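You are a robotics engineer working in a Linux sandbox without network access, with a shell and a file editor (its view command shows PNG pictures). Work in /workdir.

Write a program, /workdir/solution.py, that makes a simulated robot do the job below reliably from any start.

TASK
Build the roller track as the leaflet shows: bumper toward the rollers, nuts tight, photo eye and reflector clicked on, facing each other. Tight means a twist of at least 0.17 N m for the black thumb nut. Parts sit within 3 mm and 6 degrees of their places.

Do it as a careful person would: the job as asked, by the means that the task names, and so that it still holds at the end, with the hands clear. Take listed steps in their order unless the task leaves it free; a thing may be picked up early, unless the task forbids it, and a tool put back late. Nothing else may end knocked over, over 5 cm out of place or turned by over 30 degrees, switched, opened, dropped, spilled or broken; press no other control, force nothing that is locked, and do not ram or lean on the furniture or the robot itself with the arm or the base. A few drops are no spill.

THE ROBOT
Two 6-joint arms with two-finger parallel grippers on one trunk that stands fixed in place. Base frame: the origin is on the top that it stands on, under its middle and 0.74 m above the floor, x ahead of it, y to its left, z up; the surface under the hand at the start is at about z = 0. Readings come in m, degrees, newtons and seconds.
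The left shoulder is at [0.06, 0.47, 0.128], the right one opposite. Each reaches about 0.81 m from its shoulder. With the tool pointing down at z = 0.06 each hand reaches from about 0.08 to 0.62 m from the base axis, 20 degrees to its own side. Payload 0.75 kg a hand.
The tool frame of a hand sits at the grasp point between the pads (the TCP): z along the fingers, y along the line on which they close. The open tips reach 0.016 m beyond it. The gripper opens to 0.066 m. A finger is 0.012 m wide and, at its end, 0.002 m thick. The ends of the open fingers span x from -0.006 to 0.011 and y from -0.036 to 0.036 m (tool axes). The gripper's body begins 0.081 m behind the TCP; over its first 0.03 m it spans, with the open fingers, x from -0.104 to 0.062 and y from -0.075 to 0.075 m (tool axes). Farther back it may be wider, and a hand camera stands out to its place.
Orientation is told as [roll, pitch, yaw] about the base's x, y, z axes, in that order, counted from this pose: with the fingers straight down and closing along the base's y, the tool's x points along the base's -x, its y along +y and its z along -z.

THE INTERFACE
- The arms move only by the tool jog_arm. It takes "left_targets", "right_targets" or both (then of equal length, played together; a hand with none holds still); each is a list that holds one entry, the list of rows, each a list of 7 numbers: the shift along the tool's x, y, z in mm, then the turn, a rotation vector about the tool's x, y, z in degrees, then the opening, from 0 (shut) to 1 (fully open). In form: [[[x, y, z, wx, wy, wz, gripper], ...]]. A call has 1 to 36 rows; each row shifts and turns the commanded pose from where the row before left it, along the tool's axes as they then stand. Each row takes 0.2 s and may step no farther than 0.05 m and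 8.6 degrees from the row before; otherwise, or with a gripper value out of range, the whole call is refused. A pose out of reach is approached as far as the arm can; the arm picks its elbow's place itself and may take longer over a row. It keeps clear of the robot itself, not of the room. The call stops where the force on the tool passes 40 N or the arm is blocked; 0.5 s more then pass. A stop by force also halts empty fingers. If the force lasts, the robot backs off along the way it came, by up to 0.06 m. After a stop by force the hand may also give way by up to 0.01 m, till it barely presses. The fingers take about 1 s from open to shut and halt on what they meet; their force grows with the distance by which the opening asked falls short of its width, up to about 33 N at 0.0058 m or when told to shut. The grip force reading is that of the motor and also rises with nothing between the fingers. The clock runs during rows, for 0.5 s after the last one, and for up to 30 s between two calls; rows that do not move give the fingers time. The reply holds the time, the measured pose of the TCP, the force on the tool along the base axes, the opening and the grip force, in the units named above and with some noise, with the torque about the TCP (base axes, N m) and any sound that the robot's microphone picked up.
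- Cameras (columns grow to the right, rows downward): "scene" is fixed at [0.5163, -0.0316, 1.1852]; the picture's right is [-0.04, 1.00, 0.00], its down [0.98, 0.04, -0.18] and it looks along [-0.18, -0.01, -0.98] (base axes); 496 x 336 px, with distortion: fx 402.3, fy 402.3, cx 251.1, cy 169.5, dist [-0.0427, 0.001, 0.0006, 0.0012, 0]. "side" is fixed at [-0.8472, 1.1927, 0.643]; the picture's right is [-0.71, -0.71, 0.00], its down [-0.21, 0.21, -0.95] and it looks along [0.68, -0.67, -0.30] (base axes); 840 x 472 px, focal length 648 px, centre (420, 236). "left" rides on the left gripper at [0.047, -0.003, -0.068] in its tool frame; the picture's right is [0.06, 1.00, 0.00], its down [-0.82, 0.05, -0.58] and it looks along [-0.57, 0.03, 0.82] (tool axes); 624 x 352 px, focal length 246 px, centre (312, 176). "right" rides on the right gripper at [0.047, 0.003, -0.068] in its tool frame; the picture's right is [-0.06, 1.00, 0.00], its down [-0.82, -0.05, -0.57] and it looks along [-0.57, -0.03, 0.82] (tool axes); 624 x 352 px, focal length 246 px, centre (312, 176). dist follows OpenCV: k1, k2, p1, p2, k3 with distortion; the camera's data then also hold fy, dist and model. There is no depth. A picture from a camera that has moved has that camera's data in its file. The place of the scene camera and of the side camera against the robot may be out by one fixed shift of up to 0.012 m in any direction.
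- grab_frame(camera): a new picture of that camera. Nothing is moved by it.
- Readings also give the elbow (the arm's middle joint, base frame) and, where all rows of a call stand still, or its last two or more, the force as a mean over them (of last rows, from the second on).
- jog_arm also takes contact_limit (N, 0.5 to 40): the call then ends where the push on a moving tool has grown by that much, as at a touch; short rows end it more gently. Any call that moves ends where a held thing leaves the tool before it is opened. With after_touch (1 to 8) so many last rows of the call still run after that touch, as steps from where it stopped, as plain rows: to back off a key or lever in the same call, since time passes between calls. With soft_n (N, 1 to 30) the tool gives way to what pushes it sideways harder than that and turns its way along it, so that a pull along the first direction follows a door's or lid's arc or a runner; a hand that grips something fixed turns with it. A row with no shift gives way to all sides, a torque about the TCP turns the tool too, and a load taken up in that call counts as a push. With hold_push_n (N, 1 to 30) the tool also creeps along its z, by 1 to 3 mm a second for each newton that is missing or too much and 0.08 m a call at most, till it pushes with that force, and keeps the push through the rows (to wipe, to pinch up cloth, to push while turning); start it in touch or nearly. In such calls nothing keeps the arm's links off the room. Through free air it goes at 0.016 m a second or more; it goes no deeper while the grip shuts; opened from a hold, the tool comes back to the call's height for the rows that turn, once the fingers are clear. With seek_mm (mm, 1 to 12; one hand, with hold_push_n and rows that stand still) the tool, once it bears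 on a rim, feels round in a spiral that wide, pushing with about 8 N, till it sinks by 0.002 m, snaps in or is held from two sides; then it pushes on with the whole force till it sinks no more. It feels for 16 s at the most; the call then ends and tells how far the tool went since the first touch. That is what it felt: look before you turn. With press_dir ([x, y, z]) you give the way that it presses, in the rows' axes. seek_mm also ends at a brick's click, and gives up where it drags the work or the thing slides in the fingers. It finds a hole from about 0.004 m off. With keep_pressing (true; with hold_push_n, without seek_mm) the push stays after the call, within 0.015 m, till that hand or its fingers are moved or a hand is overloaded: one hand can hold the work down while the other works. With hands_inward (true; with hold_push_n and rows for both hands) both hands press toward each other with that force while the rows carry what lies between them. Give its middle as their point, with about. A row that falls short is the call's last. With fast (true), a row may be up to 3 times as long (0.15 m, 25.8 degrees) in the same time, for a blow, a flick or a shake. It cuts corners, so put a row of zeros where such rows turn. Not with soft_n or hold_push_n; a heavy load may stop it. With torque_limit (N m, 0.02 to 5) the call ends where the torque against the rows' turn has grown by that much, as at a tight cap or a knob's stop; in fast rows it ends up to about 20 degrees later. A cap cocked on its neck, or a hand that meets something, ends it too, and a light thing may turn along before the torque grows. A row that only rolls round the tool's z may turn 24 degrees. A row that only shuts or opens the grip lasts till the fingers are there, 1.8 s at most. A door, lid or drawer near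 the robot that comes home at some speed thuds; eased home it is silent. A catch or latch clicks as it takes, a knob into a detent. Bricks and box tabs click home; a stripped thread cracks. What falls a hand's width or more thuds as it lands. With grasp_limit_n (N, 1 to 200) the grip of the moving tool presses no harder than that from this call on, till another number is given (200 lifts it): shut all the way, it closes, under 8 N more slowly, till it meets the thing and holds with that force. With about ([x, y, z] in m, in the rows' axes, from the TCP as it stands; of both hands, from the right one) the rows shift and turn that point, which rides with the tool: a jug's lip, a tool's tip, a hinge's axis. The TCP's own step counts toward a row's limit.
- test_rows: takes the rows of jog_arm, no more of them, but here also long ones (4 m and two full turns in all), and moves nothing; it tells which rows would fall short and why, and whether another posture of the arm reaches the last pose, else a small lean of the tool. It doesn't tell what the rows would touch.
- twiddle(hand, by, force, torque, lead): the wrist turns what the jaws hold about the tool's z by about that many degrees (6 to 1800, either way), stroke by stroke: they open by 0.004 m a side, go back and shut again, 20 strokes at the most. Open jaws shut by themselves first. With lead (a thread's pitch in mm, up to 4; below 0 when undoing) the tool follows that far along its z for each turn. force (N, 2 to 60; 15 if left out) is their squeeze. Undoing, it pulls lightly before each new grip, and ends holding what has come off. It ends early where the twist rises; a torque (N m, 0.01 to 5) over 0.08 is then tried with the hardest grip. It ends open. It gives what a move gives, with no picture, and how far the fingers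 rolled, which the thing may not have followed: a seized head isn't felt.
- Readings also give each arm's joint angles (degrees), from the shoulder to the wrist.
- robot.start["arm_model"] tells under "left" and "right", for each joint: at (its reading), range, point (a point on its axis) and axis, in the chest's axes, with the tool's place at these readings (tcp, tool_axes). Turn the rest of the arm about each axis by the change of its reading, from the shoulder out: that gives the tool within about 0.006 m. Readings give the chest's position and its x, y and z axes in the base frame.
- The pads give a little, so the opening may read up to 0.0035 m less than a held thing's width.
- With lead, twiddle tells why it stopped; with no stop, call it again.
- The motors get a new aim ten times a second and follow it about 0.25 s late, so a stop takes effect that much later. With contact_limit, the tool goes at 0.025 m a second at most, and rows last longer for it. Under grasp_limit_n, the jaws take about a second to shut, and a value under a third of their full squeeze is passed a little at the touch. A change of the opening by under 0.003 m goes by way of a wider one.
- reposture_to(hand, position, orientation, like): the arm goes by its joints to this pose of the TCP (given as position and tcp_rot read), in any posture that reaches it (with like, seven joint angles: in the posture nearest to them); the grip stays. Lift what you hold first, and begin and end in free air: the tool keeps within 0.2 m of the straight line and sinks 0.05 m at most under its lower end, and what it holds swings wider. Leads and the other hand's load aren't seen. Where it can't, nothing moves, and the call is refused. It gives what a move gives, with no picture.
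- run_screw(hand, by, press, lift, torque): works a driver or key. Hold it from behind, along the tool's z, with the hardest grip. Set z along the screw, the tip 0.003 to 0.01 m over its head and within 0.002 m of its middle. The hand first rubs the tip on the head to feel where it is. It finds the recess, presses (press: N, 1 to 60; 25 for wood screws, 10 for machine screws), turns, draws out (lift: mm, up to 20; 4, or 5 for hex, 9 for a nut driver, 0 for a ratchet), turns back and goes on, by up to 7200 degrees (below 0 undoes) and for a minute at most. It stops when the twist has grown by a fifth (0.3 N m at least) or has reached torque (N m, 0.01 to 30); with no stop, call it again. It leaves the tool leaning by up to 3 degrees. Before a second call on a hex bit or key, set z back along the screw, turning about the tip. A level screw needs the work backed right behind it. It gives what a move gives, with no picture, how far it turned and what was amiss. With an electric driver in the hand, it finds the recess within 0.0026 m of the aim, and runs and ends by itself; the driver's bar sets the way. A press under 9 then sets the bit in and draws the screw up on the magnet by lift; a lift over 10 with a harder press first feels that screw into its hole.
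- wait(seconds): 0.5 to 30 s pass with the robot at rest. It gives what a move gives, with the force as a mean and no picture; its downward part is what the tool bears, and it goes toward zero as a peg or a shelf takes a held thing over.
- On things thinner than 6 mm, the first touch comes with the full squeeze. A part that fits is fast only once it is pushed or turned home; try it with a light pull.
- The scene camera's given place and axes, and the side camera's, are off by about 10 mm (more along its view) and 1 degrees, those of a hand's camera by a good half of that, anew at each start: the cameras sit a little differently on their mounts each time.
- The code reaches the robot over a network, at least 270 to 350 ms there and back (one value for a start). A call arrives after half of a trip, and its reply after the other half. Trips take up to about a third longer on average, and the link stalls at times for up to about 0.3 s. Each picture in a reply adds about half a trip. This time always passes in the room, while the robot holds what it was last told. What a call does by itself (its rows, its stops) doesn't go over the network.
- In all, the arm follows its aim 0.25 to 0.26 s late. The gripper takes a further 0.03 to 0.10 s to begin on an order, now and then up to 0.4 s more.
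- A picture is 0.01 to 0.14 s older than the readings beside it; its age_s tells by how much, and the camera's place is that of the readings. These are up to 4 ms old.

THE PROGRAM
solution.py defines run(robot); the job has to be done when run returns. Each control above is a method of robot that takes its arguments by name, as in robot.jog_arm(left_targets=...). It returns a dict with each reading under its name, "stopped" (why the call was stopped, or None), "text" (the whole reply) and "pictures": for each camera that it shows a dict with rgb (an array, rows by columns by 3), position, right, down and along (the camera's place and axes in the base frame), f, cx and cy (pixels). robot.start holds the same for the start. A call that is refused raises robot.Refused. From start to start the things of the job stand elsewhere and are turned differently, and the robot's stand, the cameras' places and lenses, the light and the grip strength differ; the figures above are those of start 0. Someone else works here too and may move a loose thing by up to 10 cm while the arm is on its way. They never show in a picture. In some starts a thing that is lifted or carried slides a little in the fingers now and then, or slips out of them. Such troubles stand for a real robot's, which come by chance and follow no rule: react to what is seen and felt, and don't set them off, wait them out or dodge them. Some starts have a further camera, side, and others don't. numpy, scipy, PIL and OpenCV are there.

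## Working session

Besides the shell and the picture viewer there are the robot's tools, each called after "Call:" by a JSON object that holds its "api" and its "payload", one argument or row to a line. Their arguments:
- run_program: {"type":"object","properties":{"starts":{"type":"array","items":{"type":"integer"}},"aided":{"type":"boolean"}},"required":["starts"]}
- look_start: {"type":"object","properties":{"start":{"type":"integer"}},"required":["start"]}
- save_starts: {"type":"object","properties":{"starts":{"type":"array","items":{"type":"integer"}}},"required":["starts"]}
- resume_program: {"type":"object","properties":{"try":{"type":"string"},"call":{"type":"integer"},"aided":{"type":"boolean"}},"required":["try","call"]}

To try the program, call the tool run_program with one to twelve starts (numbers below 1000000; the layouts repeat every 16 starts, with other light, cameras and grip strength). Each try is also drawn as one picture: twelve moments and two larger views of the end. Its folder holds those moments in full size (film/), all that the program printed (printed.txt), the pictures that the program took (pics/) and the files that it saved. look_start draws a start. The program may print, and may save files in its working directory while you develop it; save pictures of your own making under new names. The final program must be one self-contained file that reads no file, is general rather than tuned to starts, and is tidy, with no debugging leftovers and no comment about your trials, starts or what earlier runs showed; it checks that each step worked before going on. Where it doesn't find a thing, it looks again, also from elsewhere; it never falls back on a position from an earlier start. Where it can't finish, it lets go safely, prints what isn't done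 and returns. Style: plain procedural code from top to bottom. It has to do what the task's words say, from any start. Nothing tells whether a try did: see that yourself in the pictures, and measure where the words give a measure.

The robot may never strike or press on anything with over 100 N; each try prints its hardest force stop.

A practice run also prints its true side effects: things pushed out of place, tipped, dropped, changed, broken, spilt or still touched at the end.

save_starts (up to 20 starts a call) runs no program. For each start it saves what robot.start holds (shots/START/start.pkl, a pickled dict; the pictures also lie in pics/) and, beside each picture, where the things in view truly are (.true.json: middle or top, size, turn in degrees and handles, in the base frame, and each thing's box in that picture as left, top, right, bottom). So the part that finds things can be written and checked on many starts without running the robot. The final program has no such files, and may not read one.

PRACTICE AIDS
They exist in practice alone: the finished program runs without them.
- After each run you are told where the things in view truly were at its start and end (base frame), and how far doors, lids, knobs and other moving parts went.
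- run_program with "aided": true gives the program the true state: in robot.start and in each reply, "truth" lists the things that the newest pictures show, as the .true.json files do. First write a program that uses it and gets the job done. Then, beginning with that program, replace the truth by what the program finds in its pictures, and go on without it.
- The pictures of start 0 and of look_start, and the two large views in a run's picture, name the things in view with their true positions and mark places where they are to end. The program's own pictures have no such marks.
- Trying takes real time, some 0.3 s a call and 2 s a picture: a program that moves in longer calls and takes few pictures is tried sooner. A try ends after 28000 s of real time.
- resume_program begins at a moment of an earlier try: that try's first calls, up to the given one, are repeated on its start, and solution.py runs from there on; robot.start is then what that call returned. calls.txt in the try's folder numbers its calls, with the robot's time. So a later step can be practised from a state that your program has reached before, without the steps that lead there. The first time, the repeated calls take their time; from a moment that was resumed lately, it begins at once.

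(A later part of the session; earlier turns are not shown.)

```bash
cd /workdir; cat src/c_see.py src/d_arm.py
```

```text
# ---------------------------------------------------------------- matching shapes to pictures

def prepare(raw):
    """A picture without distortion, with its camera's pose as read and its edge strengths."""
    rgb = np.ascontiguousarray(raw['rgb'])
    f, centre = raw['f'], np.array([raw['cx'], raw['cy']]) - 0.5
    if 'dist' in raw:
        given = np.array([[f, 0, centre[0]], [0, raw['fy'], centre[1]], [0, 0, 1]])
        rgb = cv2.undistort(rgb, given, np.array(raw['dist'], float), None, np.array([[f, 0, centre[0]], [0, f, centre[1]], [0, 0, 1]]))
    tone = cv2.GaussianBlur(np.sqrt(rgb.astype(np.float32) + 4), (0, 0), 0.6)
    du, dv = (cv2.Sobel(tone, cv2.CV_32F, a, 1 - a, ksize=3, scale=1 / 8) for a in (1, 0))
    grain = max(0.02, float(np.median(norm(du))))
    read = frame(np.array(raw['right'], float), np.array(raw['along'], float), np.array(raw['position']) * 1000)
    return dict(rgb=rgb, f=f, centre=centre, read=read, pose=read, du=du / grain, dv=dv / grain)


def project(pic, points):
    """Pixels of points given in the camera's frame."""
    return pic['centre'] + pic['f'] * points[..., :2] / np.maximum(points[..., 2:], 1)


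def sample(image, pixels):
    pixels = pixels.astype(np.float32)
    return cv2.remap(image, pixels[..., 0], pixels[..., 1], cv2.INTER_LINEAR)


def sample_points(image, pixels):
    padded = np.resize(pixels, (len(pixels) // 1000 + 1, 1000, 2))
    return sample(image, padded).reshape(-1, *image.shape[2:])[:len(pixels)]


def hidden(eye, points, solids, margin=0.0):
    """Which points lie behind or in one of the solids, as seen from the eye."""
    rays = points - eye
    length = norm(rays)
    rays = rays / length[:, None]
    out = np.zeros(len(points), bool)
    for corners, planes in solids:
        middle = corners.mean(0) - eye
        along = rays @ middle
        near = np.flatnonzero((middle @ middle - along ** 2 < (norm(corners - middle - eye).max() + 3) ** 2) & ~out)
        if len(near):
            slope = rays[near] @ planes[:, :3].T + 1e-9
            cross = -(planes[:, :3] @ eye + planes[:, 3] - margin) / slope
            enter = np.where(slope < 0, cross, 0).max(1)
            leave = np.where(slope > 0, cross, np.inf).min(1)
            out[near] = enter < np.minimum(leave, length[near])
    return out


def outline(pic, shape, T, others=(), gap=2.5):
    """Points and tangents, in the shape's frame, of the edges that the picture shows when the shape is at T."""
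    view = inv(pic['pose']) @ T
    eye = inv(view)[:3, 3]
    edges = np.vstack(shape['edges'])
    sight = unit(eye - edges[:, :3])
    facing = np.maximum((sight * edges[:, 6:9]).sum(1), (sight * edges[:, 9:]).sum(1))
    found = [edges[(facing > 0.03) & (np.abs((sight * edges[:, 3:6]).sum(1)) < 0.97), :6]]
    for a, b, radius in shape['tubes']:
        axis = unit(b - a)
        out = eye - a - axis * ((eye - a) @ axis)
        if norm(out) > 2 * radius:
            near = radius / norm(out)
            for side in (-1, 1):
                rim = radius * (near * unit(out) + side * np.sqrt(1 - near ** 2) * np.cross(axis, unit(out)))
                found.append(edge(a + rim, b + rim, Z, Z)['edges'][0][:, :6])
    found = np.vstack(found)
    seen = carry(view, found[:, :3])
    pixels = project(pic, seen)
    ahead = project(pic, seen + found[:, 3:] @ view[:3, :3].T) - pixels
    keep = (seen[:, 2] > 20) & (pixels > 3).all(1) & (pixels < np.array(pic['rgb'].shape[1::-1]) - 4).all(1)
    spacing = norm(ahead) * 2 / gap
    keep &= (np.arange(len(found)) * 0.618) % 1 < spacing
    found = found[keep]
    points = carry(T, found[:, :3])
    eye = pic['pose'][:3, 3]
    keep = ~hidden(eye, points, moved(dict(shape, edges=[], tubes=[]), T)['solids'] + list(others), -0.3)
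    keep &= ~hidden(np.zeros(3), carry(inv(pic['pose']), points), pic.get('fingers', ()), pic.get('margin', 0.6))
    return found[keep]


def linearise(pic, T, found):
    """Pixels and normals of edge points, and how the pixels move with a small step of the shape in its own frame."""
    view = inv(pic['pose']) @ T
    R = view[:3, :3]
    seen = carry(view, found[:, :3])
    pixels = project(pic, seen)
    lens = np.zeros((len(seen), 2, 3))
    lens[:, 0, 0] = lens[:, 1, 1] = 1
    lens[:, :, 2] = -seen[:, :2] / seen[:, 2:]
    lens = (lens * (pic['f'] / seen[:, 2])[:, None, None]) @ R
    tangent = unit(np.einsum('nij,nj->ni', lens, found[:, 3:]))
    moves = np.concatenate([lens, np.radians(np.cross(found[:, None, :3], lens))], 2)
    return pixels, tangent[:, ::-1] * [1, -1], moves


def edge_field(pic):
    """For each of 12 directions of the normal and each pixel: the nearest edge pixel that has such a normal."""
    if 'field' not in pic:
        uu, uv, vv = (cv2.blur((pic[a] * pic[b]).sum(2), (2, 2), anchor=(0, 0)) for a, b in (('du', 'du'), ('du', 'dv'), ('dv', 'dv')))
        uu, uv, vv = (cv2.blur(m, (2, 2), anchor=(1, 1)) for m in (uu, uv, vv))
        turn = 0.5 * np.arctan2(2 * uv, uu - vv)
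        strength = np.sqrt((pic['du'] ** 2 + pic['dv'] ** 2).sum(2))
        v, u = np.nonzero(strength > 4)
        at, turn, top = np.c_[u, v].astype(np.float32), turn[v, u], strength[v, u]
        normal = np.c_[np.cos(turn), np.sin(turn)]
        before, after = (sample_points(strength, at + k * normal) for k in (-1, 1))
        ridge = (top >= before) & (top > after)
        at = at + normal * (0.5 * (before - after) / np.minimum(before - 2 * top + after, -1e-6))[:, None]
        field = []
        for k in range(12):
            mine = ridge & (np.cos(2 * (turn - k * np.pi / 12)) > 0.83)
            blank = np.ones(strength.shape, np.uint8)
            blank[v[mine], u[mine]] = 0
            labels = cv2.distanceTransformWithLabels(blank, cv2.DIST_L2, 3, labelType=cv2.DIST_LABEL_PIXEL)[1]
            field.append(np.r_[-1e3, at[mine, 0] + 1j * at[mine, 1]].astype(np.complex64)[labels * mine.any()])
        pic['field'] = np.array(field)
    return pic['field']


def telling(normals, moves, spread):
    """Weights that let the few points which alone fix some direction count as much as the many on long edges."""
    J = np.einsum('ni,nij->nj', normals, moves) @ spread
    share = np.ones(len(J))
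    for _ in range(3):
        share = np.sqrt(share * ((J @ np.linalg.inv((J.T * share) @ J / len(J) + 0.3 * np.eye(J.shape[1]))) * J).sum(1) + 1e-9)
        share = np.minimum(share / share.mean(), 4)
    return share / share.mean()


def search(pic, pixels, normals, moves, spread, tries):
    """Likely steps of the shape, best first: many random steps within the spread are each drawn to the nearest edges."""
    share = telling(normals, moves, spread).cumsum()
    pick = np.searchsorted(share, (np.arange(150) + 0.5) / 150 * share[-1])
    pixels, normals, moves = pixels[pick] @ [1, 1j], normals[pick] @ [1, 1j], moves[pick] @ spread
    field = edge_field(pic)
    height, width = field.shape[1:]
    layer = (np.angle(normals) * 12 / np.pi).round().astype(int) % 12 * height * width
    moves = (moves[:, 0] + 1j * moves[:, 1]).astype(np.complex64)
    pixels, normals = pixels.astype(np.complex64), normals.astype(np.complex64).conj()
    J = (moves * normals[:, None]).real
    free = J.shape[1]
    pairs = (J[:, :, None] * J[:, None, :]).reshape(len(J), -1)
    wide = float(np.sqrt((J ** 2).sum(1).mean()))
    steps = np.random.default_rng(0).normal(size=(int(np.clip(40 * wide, 60, 900)), free)).astype(np.float32) * 1.2
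    steps[0] = 0
    for soft in (5, 4, 3, 3, 2, 2, 1.5, 1.5, 1, 1, 1):
        soft = min(soft, max(1, 0.6 * wide))
        at = pixels + steps @ moves.T
        way = field.ravel()[layer + (at.imag + 0.5).astype(int).clip(0, height - 1) * width + (at.real + 0.5).astype(int).clip(0, width - 1)] - at
        near = 1 / (1 + (way.real ** 2 + way.imag ** 2) / (2 * soft * soft))
        merit = near.mean(1) - 0.003 * (steps ** 2).sum(1)
        order = np.argsort(-merit)[:max(60, int(0.75 * len(steps)))]
        steps, trust, way = steps[order], near[order] ** 2 / (soft * soft), (way[order] * normals).real
        told = (trust @ pairs).reshape(-1, free, free) + np.eye(free, dtype=np.float32)
        steps = steps + np.float32(1.3) * np.linalg.solve(told, ((trust * way) @ J - steps)[..., None])[..., 0]
    chosen = steps[:1]
    for candidate in steps:
        if len(chosen) < tries and np.abs((chosen - candidate) @ J.T).max(1).min() > 1.5:
            chosen = np.vstack([chosen, candidate])
    return chosen @ spread.T


def nearest_edges(pic, pixels, normals, reach):
    """For each point, the way along its normal to the most likely edge, and how clear that edge is."""
    ways = np.arange(-reach - 1, reach + 1.1, 0.5)
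    line = pixels[:, None] + normals[:, None] * ways[:, None]
    du, dv = sample(pic['du'], line), sample(pic['dv'], line)
    nu, nv = normals[:, 0, None, None], normals[:, 1, None, None]
    across, along = norm(du * nu + dv * nv), norm(du * nv - dv * nu)
    clear = across ** 2 / (across ** 2 + 25) * (across ** 2 / (across ** 2 + along ** 2 + 1e-6)) ** 3
    peak = (across[:, 2:-2] >= across[:, 1:-3]) & (across[:, 2:-2] > across[:, 3:-1])
    best = (peak * clear[:, 2:-2] * np.exp(-(ways[2:-2] / reach) ** 2 * 1.5)).argmax(1) + 2
    rows = np.arange(len(best))
    before, top, after = (across[rows, best + k] for k in (-2, 0, 2))
    way = ways[best] + np.clip(0.5 * (before - after) / np.minimum(before - 2 * top + after, -1e-6), -0.5, 0.5)
    return way, clear[rows, best] * peak[rows, best - 2]


def settle(pic, T, found, origin, spread):
    """Refines a pose on the nearest edges. Gives it with the share of its outline that shows, and what the picture tells."""
    weight = np.linalg.inv(spread @ spread.T + 1e-6 * np.eye(6))
    for reach in (2.5, 2, 1.5):
        pixels, normals, moves = linearise(pic, T, found)
        way, clear = nearest_edges(pic, pixels, normals, reach)
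        J = np.einsum('ni,nij->nj', normals, moves)
        off, change = unstep(inv(origin) @ T), np.zeros(6)
        for _ in range(3):
            trust = clear / (1 + ((way - J @ change) / (0.4 * reach)) ** 2) ** 2 * min(1, 150 / len(J))
            told = (J.T * trust) @ J
            change = np.linalg.solve(told + weight, (J.T * trust) @ way - weight @ off)
        T = T @ step(change)
    off = off + change
    match = float(np.mean(telling(normals, moves, spread) * clear * np.exp(-((way - J @ change) / 0.9) ** 2)))
    seen = off + np.linalg.solve(told + 1e-6 * np.eye(6), (J.T * trust) @ (way - J @ change))
    return dict(pose=T, match=match, merit=match - 0.003 * off @ weight @ off, told=told, seen=seen, count=len(found))


def track(pic, shape, T, spread, others=(), tries=3, origin=None):
    """Matches a shape to a picture, near the pose T. The columns of spread are the likely steps in the shape's frame."""
    best = dict(pose=T, match=0.0, merit=-1.0, told=np.zeros((6, 6)), seen=np.zeros(6), count=0)
    found = outline(pic, shape, T, others)
    if len(found) < 8:
        return best
    for start in search(pic, *linearise(pic, T, found), spread, tries):
        start = T @ step(start)
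        shown = outline(pic, shape, start, others)
        if len(shown) >= 8:
            best = max(best, settle(pic, start, shown, *(origin or (T, spread))), key=lambda fit: fit['merit'])
    return best


def hunt(pic, shape, T, spread, others=()):
    """Like track, but starts from several poses where the spread covers many pixels."""
    found = outline(pic, shape, T, others)
    wide = np.sqrt(((linearise(pic, T, found)[2] @ spread) ** 2).sum((1, 2)).mean()) if len(found) else 0
    if wide < 12:
        return track(pic, shape, T, spread, others)
    starts = np.random.default_rng(1).normal(size=(min(int(wide / 3), 12), 6)) * 0.6
    starts[0] = 0
    fits = [track(pic, shape, T @ step(spread @ start), 0.6 * spread, others, 3, (T, spread)) for start in starts]
    best = max(fits, key=lambda fit: fit['merit'])
    return max(best, track(pic, shape, best['pose'], spread * 5 / wide, others, 3, (T, spread)), key=lambda fit: fit['merit'])


# ---------------------------------------------------------------- the arms and what is known of them

HANDS = ('left', 'right')
SHOULDER = dict(left=np.array([60, 470, 128.0]), right=np.array([60, -470, 128.0]))
MOUNT = dict(left=frame([0.0597, 0.9982, 0], [-0.5735, 0.0342, 0.8185], [47.1, -2.86, -69.3]),
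             right=frame([-0.0597, 0.9982, 0], [-0.5735, -0.0342, 0.8185], [46.8, 2.8, -67.9]))
SLACK = np.array([0.18, 0.64, 0.46, 0.13, 0.2, 0.18])   # friction lets each joint rest this many degrees from its aim
SHAKE = np.array([0.1, 0.17, 0.17, 0.12, 0.17, 0.17])   # and each move ends about this far off
SAG = np.array([0, 0.4, 0.2, 0, 0, 0])
LOCAL = np.array([0.4, 0.4, 0.4, 0.12, 0.12, 0.12])     # what offsets of the joints leave unexplained
ERRORS = dict(left=slice(0, 15), right=slice(15, 30))   # of each arm: six joint offsets, a shift of its base, a local error
arms = {}
world = {}


def joints(hand, T):
    """Waist, shoulder, elbow and the three wrist joints, for one pose or many."""
    wrist = T[..., :3, 3] - 199.8 * T[..., :3, 2] - SHOULDER[hand]
    waist = np.arctan2(wrist[..., 1], wrist[..., 0])
    bend = np.arccos(np.clip((norm(wrist) ** 2 - 306 ** 2 - 300 ** 2) / (2 * 306 * 300), -1, 1))
    lift = np.arctan2(norm(wrist[..., :2]), wrist[..., 2]) - np.arctan2(300 * np.sin(bend), 306 + 300 * np.cos(bend))
    across = np.stack([-np.sin(waist), np.cos(waist), 0 * waist], -1)
    forearm = np.stack([np.sin(lift + bend) * np.cos(waist), np.sin(lift + bend) * np.sin(waist), np.cos(lift + bend)], -1)
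    R = np.stack([np.cross(across, forearm), across, forearm], -2) @ T[..., :3, :3]
    return np.degrees(np.stack([waist, lift, bend, np.arctan2(R[..., 1, 2], R[..., 0, 2]), np.arccos(np.clip(R[..., 2, 2], -1, 1)),
                                np.arctan2(R[..., 2, 1], -R[..., 2, 0])], -1))


def links(hand, angles):
    """The pose behind each joint's link. The last is the tool's."""
    poses = [pose(SHOULDER[hand])]
    for axis, turn, length in zip((Z, Y, Y, Z, Y, Z), angles, (0, 306, 300, 0, 0, 199.8)):
        poses.append(poses[-1] @ pose(turn=axis * turn) @ pose(length * Z))
    return poses


def true_pose(hand, read):
    error = world['errors'][ERRORS[hand]]
    return shifted(links(hand, joints(hand, read) + error[:6])[-1], error[6:9]) @ step(error[9:])


def joints_for(hand, T):
    """The joint readings at which the tool truly is at T."""
    error = world['errors'][ERRORS[hand]]
    return joints(hand, shifted(T @ inv(step(error[9:])), -error[6:9])) - error[:6]


def tool(hand):
    return true_pose(hand, arms[hand]['read'])


def strain(hand, T):
    """Zero for an easy pose, growing toward the limits of the joints, and endless beyond them."""
    angles = joints_for(hand, T)
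    left = np.minimum(angles - [-160, -85, 20, -100, 15, -168], [160, 78, 158, 100, 122, 168] - angles)
    return np.where(left.min(-1) < 0, np.inf, (np.maximum(0, 1 - left / [10, 10, 30, 40, 12, 30]) ** 2).sum(-1))


def note(reply):
    for hand in HANDS:
        if hand + '_position' in reply:
            read = pose(np.array(reply[hand + '_position']) * 1000)
            read[:3, :3] = Rotation.from_euler('xyz', reply[hand + '_tcp_rot'], degrees=True).as_matrix() * [-1, 1, -1]
            arms[hand].update(read=read, opening=reply[hand + '_opening'] * 1000, force=np.array(reply[hand + '_ft_force']))
    return reply


def play(hand, aims, grip=None, **options):
    """Sends the aims as rows. Gives the reply to the last call."""
    arm = arms[hand]
    arm['grip'] = arm['grip'] if grip is None else float(np.clip(grip / 66, 0, 1))
    for first in range(0, len(aims), 36):
        part = aims[first:first + 36]
        rows = [unstep(inv(a) @ b).round(4).tolist() + [arm['grip']] for a, b in zip([arm['aim']] + part, part)]
        reply = note(world['robot'].jog_arm(**{hand + '_targets': [rows]}, **options))
        arm['aim'] = part[-1]
        if reply['stopped'] or 'hold_push_n' in options:
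            lose_aim(hand)
            break
    return reply


def lose_aim(hand):
    """After a stop, or a move that the robot steered itself, the aim is about where the tool is."""
    arms[hand].update(aim=arms[hand]['read'], sag=0.5 * SAG, sag_doubt=SLACK ** 2)


def spaced(poses, mm, degrees):
    """Poses along the straight legs between the given ones, in steps no longer than these."""
    out = []
    for a, b in zip(poses, poses[1:]):
        leg = unstep(inv(a) @ b)
        count = int(max(norm(leg[:3]) / mm, norm(leg[3:]) / degrees)) + 1
        out += [a @ step(leg * (k + 1) / count) for k in range(count)]
    return out


def follow(hand, path, grip=None, mm=45.0, free=True, **options):
    """Moves the tool through true poses. Each joint's aim leads by what its friction takes, and makes up for its sag."""
    arm = arms[hand]
    first = at = joints(hand, arm['read'])
    lead, aims = np.zeros(6), [arm['aim']]
    for T in spaced([tool(hand)] + path, mm * 0.8, 6.5):
        wanted = joints_for(hand, T)
        lead = (lead + (wanted - at) * SLACK / SHAKE).clip(-SLACK, SLACK)
        at = wanted
        aims.append(links(hand, wanted + lead - arm['sag'])[-1])
    reply = play(hand, spaced(aims, 49, 8.5), grip, **options)
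    if free and not reply['stopped']:
        doubt = arm['sag_doubt'] + SHAKE ** 2 * (0.06 + np.abs(at - first).max() / 15)
        gain = doubt / (doubt + SHAKE ** 2)
        arm['sag'] = arm['sag'] + gain * (joints(hand, arm['read']) - at).clip(-2, 2)
        arm['sag_doubt'] = doubt * (1 - gain)
    return reply


def hold_at(hand, T, mm=0.6, high=2.0, tries=6, point=(0, 0, 0)):
    """Brings the tool to T, until a point of the tool is that near to its place, sideways and in height."""
    for _ in range(tries):
        off = (carry(tool(hand), np.reshape(point, (-1, 3))) - carry(T, np.reshape(point, (-1, 3))))
        if norm(off[:, :2]).max() < mm and np.abs(off[:, 2]).max() < high:
            return True
        follow(hand, [T])
    return False


def within_reach(hand, T):
    """The pose, drawn toward the shoulder as far as is needed."""
    wrist = T[:3, 3] - 199.8 * T[:3, 2] - SHOULDER[hand]
    out = norm(wrist[:2])
    return shifted(T, np.r_[wrist[:2] / out * min(0, np.sqrt(max(590 ** 2 - wrist[2] ** 2, 0)) - out), 0])


def travel(hand, goal, grip=None, height=130):
    """Goes up, across and down to a pose."""
    a, b = (within_reach(hand, shifted(T, max(0, height - T[2, 3]) * Z)) for T in (tool(hand), goal))
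    first, last = joints_for(hand, a), joints_for(hand, b)
    nearest = min(250, *(norm((T[:3, 3] - SHOULDER[hand])[:2]) for T in (a, b)))
    path = []
    for share in np.linspace(0, 1, int(max(norm(b[:3, 3] - a[:3, 3]) / 35, np.abs(last - first).max() / 6.4)) + 2):
        T = links(hand, first + share * (last - first))[-1]
        T[:3, 3] = a[:3, 3] + share * (b[:3, 3] - a[:3, 3])
        out = (T[:3, 3] - SHOULDER[hand]) * [1, 1, 0]
        path.append(within_reach(hand, shifted(T, unit(out) * max(0, nearest - norm(out)))))
    return follow(hand, [a] + path[1:-1] + [b, goal], grip)


def look(hand):
    """A picture from a hand's camera, with the best guess of where it was taken."""
    arm, local = arms[hand], slice(ERRORS[hand].stop - 6, ERRORS[hand].stop)
    pic = prepare(world['robot'].grab_frame(camera=hand)['pictures'][hand])
    arm['read'] = pic['read'] @ inv(MOUNT[hand])
    way = unstep(inv(arm['looked']) @ arm['read'])
    kept = np.ones(33)
    kept[local] = np.exp(-norm(way[:3]) / 150 - norm(way[3:]) / 40)
    world['errors'] = world['errors'] * kept
    world['doubt'] = world['doubt'] * np.outer(kept, kept)
    world['doubt'][local, local] += np.diag((1 - kept[local] ** 2) * LOCAL ** 2)
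    arm['looked'] = arm['read']
    pic.update(hand=hand, pose=tool(hand) @ arm['mount'], fingers=moved(fingers(arm['opening']), inv(arm['mount']))['solids'])
    return pic


def find_mount(hand, pic):
    """Where the camera truly sits, from the fingers in its picture."""
    pic = dict(pic, pose=MOUNT[hand], fingers=())
    fits = [track(pic, finger_edges(arms[hand]['opening']), pose(z * Z), np.diag([4, 3, 3, 0.4, 0.4, 0.4])) for z in (-10, -5, 0, 5, 10)]
    best = max(fits, key=lambda fit: fit['match'])
    arms[hand]['mount'] = inv(best['pose']) @ MOUNT[hand]
    return best['match']


def sight_bed(pic, others=()):
    """Matches the bed to a hand's picture, and learns from it where the bed is and how the arm's readings err."""
    hand, bed = pic['hand'], world['bed']
    angles = joints(hand, arms[hand]['read']) + world['errors'][ERRORS[hand]][:6]
    turns = [adjoint(T) @ np.r_[0, 0, 0, axis] for T, axis in zip(links(hand, angles), (Z, Y, Y, Z, Y, Z))]
    H = np.zeros((6, 33))
    H[:, ERRORS[hand]] = -adjoint(inv(bed)) @ np.c_[np.transpose(turns), np.eye(6)[:, :3], adjoint(tool(hand))]
    H[[0, 1, 5], [30, 31, 32]] = 1
    spread = np.linalg.cholesky(H @ world['doubt'] @ H.T)
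    fit = hunt(pic, BED, bed, 1.5 * spread, others)
    if fit['match'] > 0.36:
        world['doubt'] = np.linalg.inv(np.linalg.inv(world['doubt']) + H.T @ fit['told'] @ H)
        change = world['doubt'] @ H.T @ fit['told'] @ fit['seen']
        world['errors'] = world['errors'] + np.r_[change[:30], 0, 0, 0]
        world['bed'] = bed @ pose((change[30], change[31], 0), change[32] * Z)
        pic['pose'] = tool(hand) @ arms[hand]['mount']
    return fit['match']


def begin(robot):
    arm_doubt = np.r_[1, 0.6, 0.6, 3, 2.2, 2.2, 6, 4, 1.5, LOCAL]
    world.update(robot=robot, things=[], errors=np.zeros(33), doubt=np.diag(np.r_[arm_doubt, arm_doubt, 10, 10, 1.5] ** 2))
    for hand in HANDS:
        arms[hand] = dict(grip=1.0, mount=MOUNT[hand], holds=None)
    note(robot.start)
    for hand in HANDS:
        lose_aim(hand)
        arms[hand]['looked'] = arms[hand]['read']
```

```bash
cd /workdir; cat dev/hook.py dev/e9.py tools/show.py tools/dv.py tools/mk.py
```

```text
import pickle,time,sys,traceback,os
np.set_printoptions(precision=2,suppress=True,linewidth=200)
_LOG=open('log.txt','w',buffering=1)
_S=dict(n=0,pics=0,t=0,cur=None)
def log(*a): print(f"[{_S['n']} {_S['t']:.0f}s]",*a,file=_LOG)
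def down(x,y,z,yaw=0,pitch=0): return pose((x,y,z),(0,0,yaw))@pose(turn=(0,180+pitch,0))
def truth(name):
    return [t for t in world['truth'] if name in t['name']]
class _R:
    def __init__(s,r): s.r=r; s.start=r.start; s.Refused=r.Refused
    def __getattr__(s,k):
        f=getattr(s.r,k)
        def g(**a):
            r=f(**a); _S['n']+=1; _S['t']=r.get('time',_S['t'])
            if 'truth' in r: world['truth']=r['truth']['things'] if isinstance(r['truth'],dict) else r['truth']
            if k=='grab_frame':
                _flush(); _S['pics']+=1; p=r['pictures'][a['camera']]; _S['raw']=p
            elif k!='test_rows':
                h=a.get('hand') or ('left' if 'left_targets' in a else 'right')
                extra=[l for l in r['text'].split('\n') if not l.startswith(('left_','right_','time','chest')) and 'joints allow' not in l]
                if extra or _S.get('verbose'): log('  >',k,{x:v for x,v in a.items() if 'targets' not in x},'F',r[h+'_ft_force'],'M',r[h+'_moment'],'open',r[h+'_opening'],r[h+'_gripper_force'],' / '.join(extra))
            return r
        return g
def _flush():
    c=_S['cur']
    if c: pickle.dump(c,open(f"p{c['no']:03d}.pkl",'wb'))
    _S['cur']=None
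_look0=look
def look(hand):
    pic=_look0(hand); _S['cur']=dict(no=_S['pics'],call=_S['n'],raw=_S['raw'],hand=hand,pose=pic['pose'],mount=arms[hand]['mount'],opening=arms[hand]['opening'],fits=[]); return pic
_hunt0=hunt
def hunt(pic,shape,T,spread,others=(),**k):
    t=time.process_time(); f=_hunt0(pic,shape,T,spread,others,**k)
    name=[n for n,v in globals().items() if v is shape][0]
    if _S['cur']: _S['cur']['fits'].append(dict(name=name,prior=inv(pic['pose'])@T,view=inv(pic['pose'])@f['pose'],spread=spread,match=f['match']))
    log(f"  p{_S['pics']} {name} m{f['match']:.2f} n{f['count']}",unstep(inv(T)@f['pose']),'sd',np.sqrt(np.diag(np.linalg.inv(f['told']+1e-4*np.eye(6)))).round(1),f"{time.process_time()-t:.1f}s"); return f
def checkpoint(name):
    pickle.dump((arms,{k:v for k,v in world.items() if k!='robot'},_S['n']),open(f'ck_{name}.pkl','wb')); log('CHECKPOINT',name)
def restore(robot,f):
    a,w,n=pickle.load(open('/workdir/runs/'+f,'rb')); arms.update(a); world.update(w,robot=robot); _S['n']=n
def dev(f):
    def run(robot):
        t=robot.start.get('truth')
        if t: world['truth']=t['things'] if isinstance(t,dict) else t
        try: f(_R(robot))
        except Exception: log(traceback.format_exc()); print(traceback.format_exc()[-300:])
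        _flush()
    return run
def view(hand,target,d,yaw,lean):
    T=down(0,0,0,yaw,35-lean); T[:3,3]=np.array(target)-T[:3,:3]@(MOUNT[hand][:3,3]+MOUNT[hand][:3,2]*d); return T
def tpose(t,dz=0): return pose(np.array(t['centre'])*1000+[0,0,dz],(0,0,t['yaw']))
def wspread(T,mm,deg):
    R=T[:3,:3].T; S=np.zeros((6,6)); S[:3,:3]=R*mm; S[3:,3:]=R*deg; return S
@dev
def run(robot):
    begin(robot)
    world['bed']=tpose(truth('bed')[0],-33)@pose((-13.5,0,0)); B=world['bed']
    for h,s in (('right',-1),('left',1)):
        travel(h,down(250,s*400,250))
    for h,s in (('right',-1),('left',1)):
        for k,(x,yaw,lean) in enumerate(((-40,-s*40,10),(60,-s*110,20),(-40,s*20,20))):
            T=view(h,carry(B,(x,s*40,20)),230,yaw,lean); travel(h,within_reach(h,T)); pic=look(h)
            if k==0: log('mount',find_mount(h,pic),unstep(inv(MOUNT[h])@arms[h]['mount'])); pic=look(h)
            sight_bed(pic)
        travel(h,down(250,s*400,250))
    h='left'; rng=np.random.default_rng(0)
    for n in range(6):
        G=down(300+rng.normal()*30,30+rng.normal()*30,130,-30+rng.normal()*20); e=[]
        for k in range(5): follow(h,[G]); e.append(unstep(inv(G)@tool(h))[[0,1,2,5]])
        G=shifted(G,(0,0,-8)); follow(h,[G],mm=3); e.append(unstep(inv(G)@tool(h))[[0,1,2,5]])
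        log(*[v.round(1) for v in e])
    for yaw,lean,d in ((0,25,120),(90,30,120),(-80,30,120),(170,20,130),(40,45,130),(0,-15,200)):
        T=view(h,(215,265,20),d,yaw,lean); log(_S['pics']+1,strain(h,T))
        if np.isfinite(strain(h,T)): travel(h,T); look(h)
    travel(h,down(250,60,200,-90)); play(h,[arms[h]['aim']],20)
    for yaw in (0,90):
        travel(h,down(250,60,200,-yaw)); travel('right',down(250,-200,160,90,-35)); look('right'); travel('right',down(220,-250,160,90,-10))
    travel(h,down(250,400,250),66)
    for T in (view('right',(300,-330,8),330,0,0),view('right',(300,-330,8),260,90,10),view('right',(300,-330,8),260,-90,10),view('right',(560,0,80),300,45,60),view('right',(-30,0,50),300,130,45)):
        log(_S['pics']+1,strain('right',T))
        if np.isfinite(strain('right',T)): travel('right',T); look('right')
# show.py rundir scale cols nos... -> v/a.png  (red: fit, green: prior with -p; -n no overlay)
exec(open('/workdir/tools/dv.py').read())
A=[a for a in sys.argv[1:] if not a.startswith('-')]; d=glob.glob('/workdir/runs/'+A[0]+'*')[0]; s=float(A[1]); c=int(A[2]); ims=[]
for no in A[3:]:
    no,*crop=no.split(':')
    r=pickle.load(open(f'{d}/p{int(no):03d}.pkl','rb')); p=prepare(r['raw']); p['pose']=np.eye(4)
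    if 'mount' in r: p['fingers']=moved(fingers(r['opening']),inv(r['mount']))['solids']
    it=[(globals()[f['name']],f['view'],(255,0,0) if f['match']>.36 else (255,0,255)) for f in r['fits']]
    if '-p' in sys.argv: it=[(globals()[f['name']],f['prior'],(0,255,0)) for f in r['fits']]+it
    if '-n' in sys.argv: it=[]
    z=float(crop[2]) if crop else s; im=draw(p,it,z)
    if crop:
        w,h=int(624*s),int(352*s); u=int(np.clip(float(crop[0])*z-w/2,0,im.shape[1]-w)); v=int(np.clip(float(crop[1])*z-h/2,0,im.shape[0]-h)); im=im[v:v+h,u:u+w].copy()
    ims.append(label(im,f"{no} c{r['call']} "+' '.join(f"{f['name'][:3]}{f['match']:.2f}" for f in r['fits'][:6])))
sheet('/workdir/v/a.png',ims,c)
import os; os.environ['OPENBLAS_NUM_THREADS']='1'
import glob,pickle,sys,time,json
import numpy as np, cv2
np.set_printoptions(precision=2,suppress=True,linewidth=170)
for _f in sorted(glob.glob('/workdir/src/*.py')): exec(compile(open(_f).read(),_f,'exec'))
def draw(pic,items,s=2,gamma=0.7,others=()):
    im=cv2.resize((255*(pic['rgb']/255.)**gamma).astype(np.uint8),None,fx=s,fy=s,interpolation=cv2.INTER_CUBIC)
    for it in items:
        shape,T=it[:2]; col=it[2] if len(it)>2 else (255,0,0)
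        f=outline(pic,shape,T,others)
        if len(f)==0: continue
        for p in project(pic,carry(inv(pic['pose'])@T,f[:,:3])):
            cv2.circle(im,tuple(int(v) for v in ((p+.5)*s-.5)*16),int(8*max(1,s/2)),col,-1,cv2.LINE_AA,4)
    return im
def label(im,t): cv2.putText(im,str(t),(4,14),0,0.5,(255,255,0),1); return im
def sheet(f,ims,c):
    h=max(i.shape[0] for i in ims); w=max(i.shape[1] for i in ims)
    W=np.zeros((h*((len(ims)+c-1)//c),w*c,3),np.uint8)
    for k,i in enumerate(ims): W[k//c*h:k//c*h+i.shape[0],k%c*w:k%c*w+i.shape[1]]=i
    cv2.imwrite(f,W[:,:,::-1])
MOUNT0={h:frame(np.array([s*.0600,.9982,0]),np.array([-.574,s*.0345,.818]),[47,-s*3,-68]) for h,s in(('left',1),('right',-1))}
def rpy(a): return Rotation.from_euler('xyz',a,degrees=True).as_matrix()@np.diag([-1.,1,-1])
def stpose(st,h):
    T=np.eye(4); T[:3,:3]=rpy(st[h+'_tcp_rot']); T[:3,3]=np.array(st[h+'_position'])*1000; return T
def load(f):
    L=pickle.load(open(f,'rb')); P=[]; M={}
    for l in L:
        p=prepare(l['pic']); p.update(cam=l['cam'],tag=l['tag'],st=l['st'],truth=l.get('truth')); P.append(p)
        h=l['cam']
        if h in MOUNT0:
            p['opening']=l['st'][h+'_opening']*1000
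            if h not in M:
                p['pose']=MOUNT0[h]
                b=max((track(p,finger_edges(p['opening']),pose((0,0,z)),np.diag([4,3,3,.4,.4,.4])) for z in(-10,-5,0,5,10)),key=lambda f:f['match'])
                M[h]=inv(b['pose'])@MOUNT0[h]; print(h,'mount',unstep(b['pose']),b['match'])
            p['mount']=M[h]; p['tool']=p['read']@inv(MOUNT0[h]); p['pose']=p['tool']@M[h]
            p['fingers']=moved(fingers(p['opening']),inv(M[h]))['solids']
    return P
def wspread(T,centre,mm,deg):
    "spread in shape frame for world-axis shifts and turns about centre"
    R=T[:3,:3].T; c=carry(inv(T),centre); S=np.zeros((6,6)); S[:3,:3]=R*mm; S[3:,3:]=R*deg; S[:3,3:]=np.radians(np.cross(c,S[3:,3:].T)).T; return S
def shapefit(make,P0,pics,Ts,fixed=(),iters=4,reach=(3,2,2,1.5,1.5,1.5),others=None,sig=3):
    "joint fit of shape parameters and per-picture poses"
    p=dict(P0); K=[k for k in p if k not in fixed]; Ts=list(Ts)
    for it in range(iters):
        S=make(p); dS=[make(dict(p,**{k:p[k]+.002})) for k in K]
        H=np.zeros((len(K)+6*len(pics),)*2); g=np.zeros(len(H)); ms=[]
        for j,pic in enumerate(pics):
            f=outline(pic,S,Ts[j],others[j] if others else (),gap=1.5); px,n,mv=linearise(pic,Ts[j],f); way,cl=nearest_edges(pic,px,n,reach[it]); Jp=np.einsum('ni,nij->nj',n,mv)
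            eye=carry(inv(Ts[j]),pic['pose'][:3,3])
            def allpts(S):
                o=[np.vstack(S['edges'])[:,:6]]
                for a,b,r in S['tubes']:
                    ax=unit(b-a); out=eye-a-ax*((eye-a)@ax); near=min(.9,r/norm(out))
                    for s in(-1,1):
                        rim=r*(near*unit(out)+s*np.sqrt(1-near**2)*np.cross(ax,unit(out))); o.append(edge(a+rim,b+rim,Z,Z)['edges'][0][:,:6])
                return np.vstack(o)
            A=allpts(S); from scipy.spatial import cKDTree; idx=cKDTree(A).query(f)[1]
            J=np.zeros((len(f),len(H))); J[:,len(K)+6*j:][:,:6]=Jp
            for k,s in enumerate(dS):
                B=allpts(s)
                if len(B)==len(A): J[:,k]=((B-A)[idx,:3]*Jp[:,:3]).sum(1)/.002
            w=cl/(1+(way/(.4*reach[it]))**2)**2; H+=(J.T*w)@J; g+=(J.T*w)@way; ms.append(np.mean(cl*np.exp(-(way/.8)**2)))
        H[range(len(K)),range(len(K))]+=1/sig**2; H+=np.eye(len(H))*1e-3
        d=np.linalg.solve(H,g)
        for k,v in zip(K,d): p[k]+=v
        Ts=[T@step(v) for T,v in zip(Ts,d[len(K):].reshape(-1,6))]
    sd=np.sqrt(np.diag(np.linalg.inv(H)))
    print(' '.join(f'{k}={p[k]:.2f}({s:.2f})' for k,s in zip(K,sd)),np.array(ms))
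    return p,Ts
# mk.py experiment.py : solution.py = src/* + dev/hook.py + experiment
import glob,sys
s=''.join(open(f).read() for f in sorted(glob.glob('/workdir/src/*.py')))
if len(sys.argv)>1: s+='\n\n'+open('/workdir/dev/hook.py').read()+'\n\n'+''.join(open(f).read() for f in sys.argv[1:])
compile(s,'solution.py','exec'); open('/workdir/solution.py','w').write(s)
```

```bash
cd /workdir; python tools/show.py 012 1 3 9 10 11 12 13 14 15 16 17 18 19 20 21 -n; cat dev/parts.py; cat runs/012_start0/log.txt | tail -20
```

```text
exec(open('/workdir/dev/kin.py').read().split("if __name__")[0])
P=load('runs/003_start0/log.pkl'); p,idx,Ts=pickle.load(open('dev/bed.pkl','rb')); B=pose((335,-7,0),(0,0,9))@pose((-13.5,0,0))
for h in ('left','right'):
    x=np.zeros(9); C=np.diag([1,.5,.5,3,2,2,6,4,1.5])**2
    for i,T in zip(idx,Ts):
        if P[i]['cam']!=h: continue
        tool=P[i]['tool']; true=B@inv(T)@tool; z=np.r_[true[:3,3]-tool[:3,3],unstep(true@inv(tool))[3:]]
        A=np.c_[jac(h,tool),np.eye(6)[:,:3]]; K=C@A.T@np.linalg.inv(A@C@A.T+np.diag([.7,.7,.7,.2,.2,.2])**2); x=x+K@(z-A@x); C=C-K@A@C
    print(h,x)
    for q in P:
        if q['cam']==h:
            tool=q['tool']; e=np.c_[jac(h,tool),np.eye(6)[:,:3]]@x; q['pose']=shifted(turned(tool,e[3:],tool[:3,3]),e[:3])@q['mount']
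def G(p): globals().update({'_'+k:v for k,v in p.items()})
def strip(p):
    G(p); prof=[(-_l,0),(_l,0),(_l,_h)]
    for k in range(8):
        x=(3.5-k)*_pitch
        prof+=[(x+_nw+_cw,_h),(x+_nw,_h-_ch),(x+_nw,_nz),(x-_nw,_nz),(x-_nw,_h-_ch),(x-_nw-_cw,_h)]
    prof+=[(-_l,_h)]
    o=[prism(prof,-_w,_w),block((-_l,_l),(-_w,_w),(0,_nz))]
    xs=[-_l]+[(k-3.5)*_pitch+s*_nw for k in range(8) for s in(-1,1)]+[_l]
    o+=[block((a,b),(-_w,_w),(_nz,_h-_ch)) for a,b in zip(xs[::2],xs[1::2])]
    o+=[block((a+_cw,b-_cw),(-_w,_w),(_nz,_h)) for a,b in zip(xs[::2],xs[1::2])]
    o+=[ring(s*_hx,0,_h,_hr,1,0) for s in(-1,1)]
    return join(*o)
def rail(p):
    G(p); return join(box((-_l,_l),(-_w,_w),(0,_h)),*[ring(s*_hx,0,_h,_hr,1,0) for s in(-1,1)])
def roller(p):
    G(p); return moved(join(cylinder(0,0,_r,-_l,_l),cylinder(0,0,_pr,_l,_pl,False),moved(cylinder(0,0,_pr,_l,_pl,False),pose(turn=(180,0,0)))),pose(turn=(0,90,0)))
def stop(p):
    G(p); return join(box((-_l,_l),(-_t,_t),(0,_h)),box((-_bl,_bl),(_t,_bt),(_b0,_b1)))
def nut(p):
    G(p); return join(cylinder(0,0,_r,0,_h),ring(0,0,_h,_hr,1,0))
def eye(p):
    G(p); return join(box((-_a,_a),(-_b,_b),(0,_h)),moved(cylinder(0,0,_r,_a,_d),pose((0,0,_z),(0,90,0))))
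def fit(make,P0,cases,fixed=(),sp=(3,1),zoom=1,name='a',cols=3,iters=6):
    S=make(P0); Ts=[]
    for i,T in cases:
        f=track(P[i],S,T,wspread(T,T[:3,3],*sp),tries=6); Ts.append(f['pose']); print(i,round(f['match'],2),unstep(inv(T)@f['pose']))
    p,Ts=shapefit(make,P0,[P[i] for i,_ in cases],Ts,fixed=fixed,iters=iters)
    for (i,T0),T in zip(cases,Ts): print(i,T[:3,3],unstep(inv(T0)@T))
    S=make(p); ims=[]
    for (i,_),T in zip(cases,Ts):
        im=draw(P[i],[(S,T)],zoom)
        if zoom>1:
            c=project(P[i],carry(inv(P[i]['pose']),T[:3,3]+[0,0,8]))*zoom; u=int(np.clip(c[0]-312,0,im.shape[1]-624)); v=int(np.clip(c[1]-200,0,im.shape[0]-400)); im=im[v:v+400,u:u+624].copy()
        ims.append(label(im,i))
    sheet(f'v/{name}.png',ims,cols); return p,Ts
[13 29s]   p6 BED m0.66 n666 [ 4.76 -8.22 -0.7  -0.49 -3.96 -0.22] sd [0.3 0.2 0.4 0.3 0.3 0.1] 0.4s
[15 34s]   p7 BED m0.65 n1056 [ 0.48  0.46  0.13 -0.27 -0.27 -0.27] sd [0.2 0.3 0.5 0.3 0.2 0.1] 0.1s
[17 41s]   p8 BED m0.63 n1066 [ 0.02 -0.19 -0.2  -0.01  0.03 -0.  ] sd [0.2 0.1 0.3 0.3 0.1 0.1] 0.1s
[24 54s] [ 4.5 -2.3  8.4 -0. ] [-1.1  0.4  4.8 -0.1] [-0.5  0.1  0.8  0. ] [-0.3 -0.8 -3.1 -0. ] [-1.1  0.5 -0.9 -0. ] [-1.1 -0.3 -0.1 -0. ]
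[30 61s] [ 0.5 -0.2  1.6  0.2] [-0.9  0.8 -2.   0.1] [-0.6  0.5  0.7 -0.2] [0.2 0.3 0.6 0.1] [-0.5 -0.4 -0.1  0.1] [0.1 0.4 1.5 0.1]
[36 68s] [-1.4  1.4  0.3 -0.4] [ 0.1 -1.1  0.8  0.3] [ 0.2 -0.  -0.  -0. ] [-0.1 -0.3 -0.9 -0.1] [0.1 0.  0.3 0. ] [ 0.5 -0.2 -1.5  0.1]
[42 75s] [ 2.  -3.2 -1.2  0.6] [-2.5  2.9 -0.1 -0.5] [-0.2  0.1  0.7  0.1] [-0.2  0.1  0.6  0. ] [ 0.  -0.3  0.4  0. ] [-0.6 -0.1 -1.4 -0.2]
[48 82s] [-0.  -1.7  2.7 -0.2] [ 0.6  1.5 -0.7  0.2] [-0.4  0.1 -1.1  0.2] [ 0.4  0.2  1.2 -0.3] [ 0.7  0.2 -2.5 -0.1] [-0.   0.2 -0.3  0.3]
[54 90s] [-0.8  2.2  1.4 -0.2] [ 0.1 -0.5 -0.9 -0.1] [-0.  -0.5 -0.2  0.2] [ 1.3  0.4  0.6 -0.1] [ 0.8 -0.4 -1.2 -0.1] [-0.1  0.2 -0.8 -0.1]
[54 90s] 9 0.0
[56 93s] 10 0.011316057649234991
[58 99s] 11 0.0
[60 107s] 12 0.00041878140850573213
[62 116s] 13 0.0
[65 126s] 14 0.0
[78 166s] 17 0.9831694182154466
[80 171s] 18 0.0
[82 178s] 19 0.0
[85 190s] 20 0.0
[87 198s] 21 0.0
```

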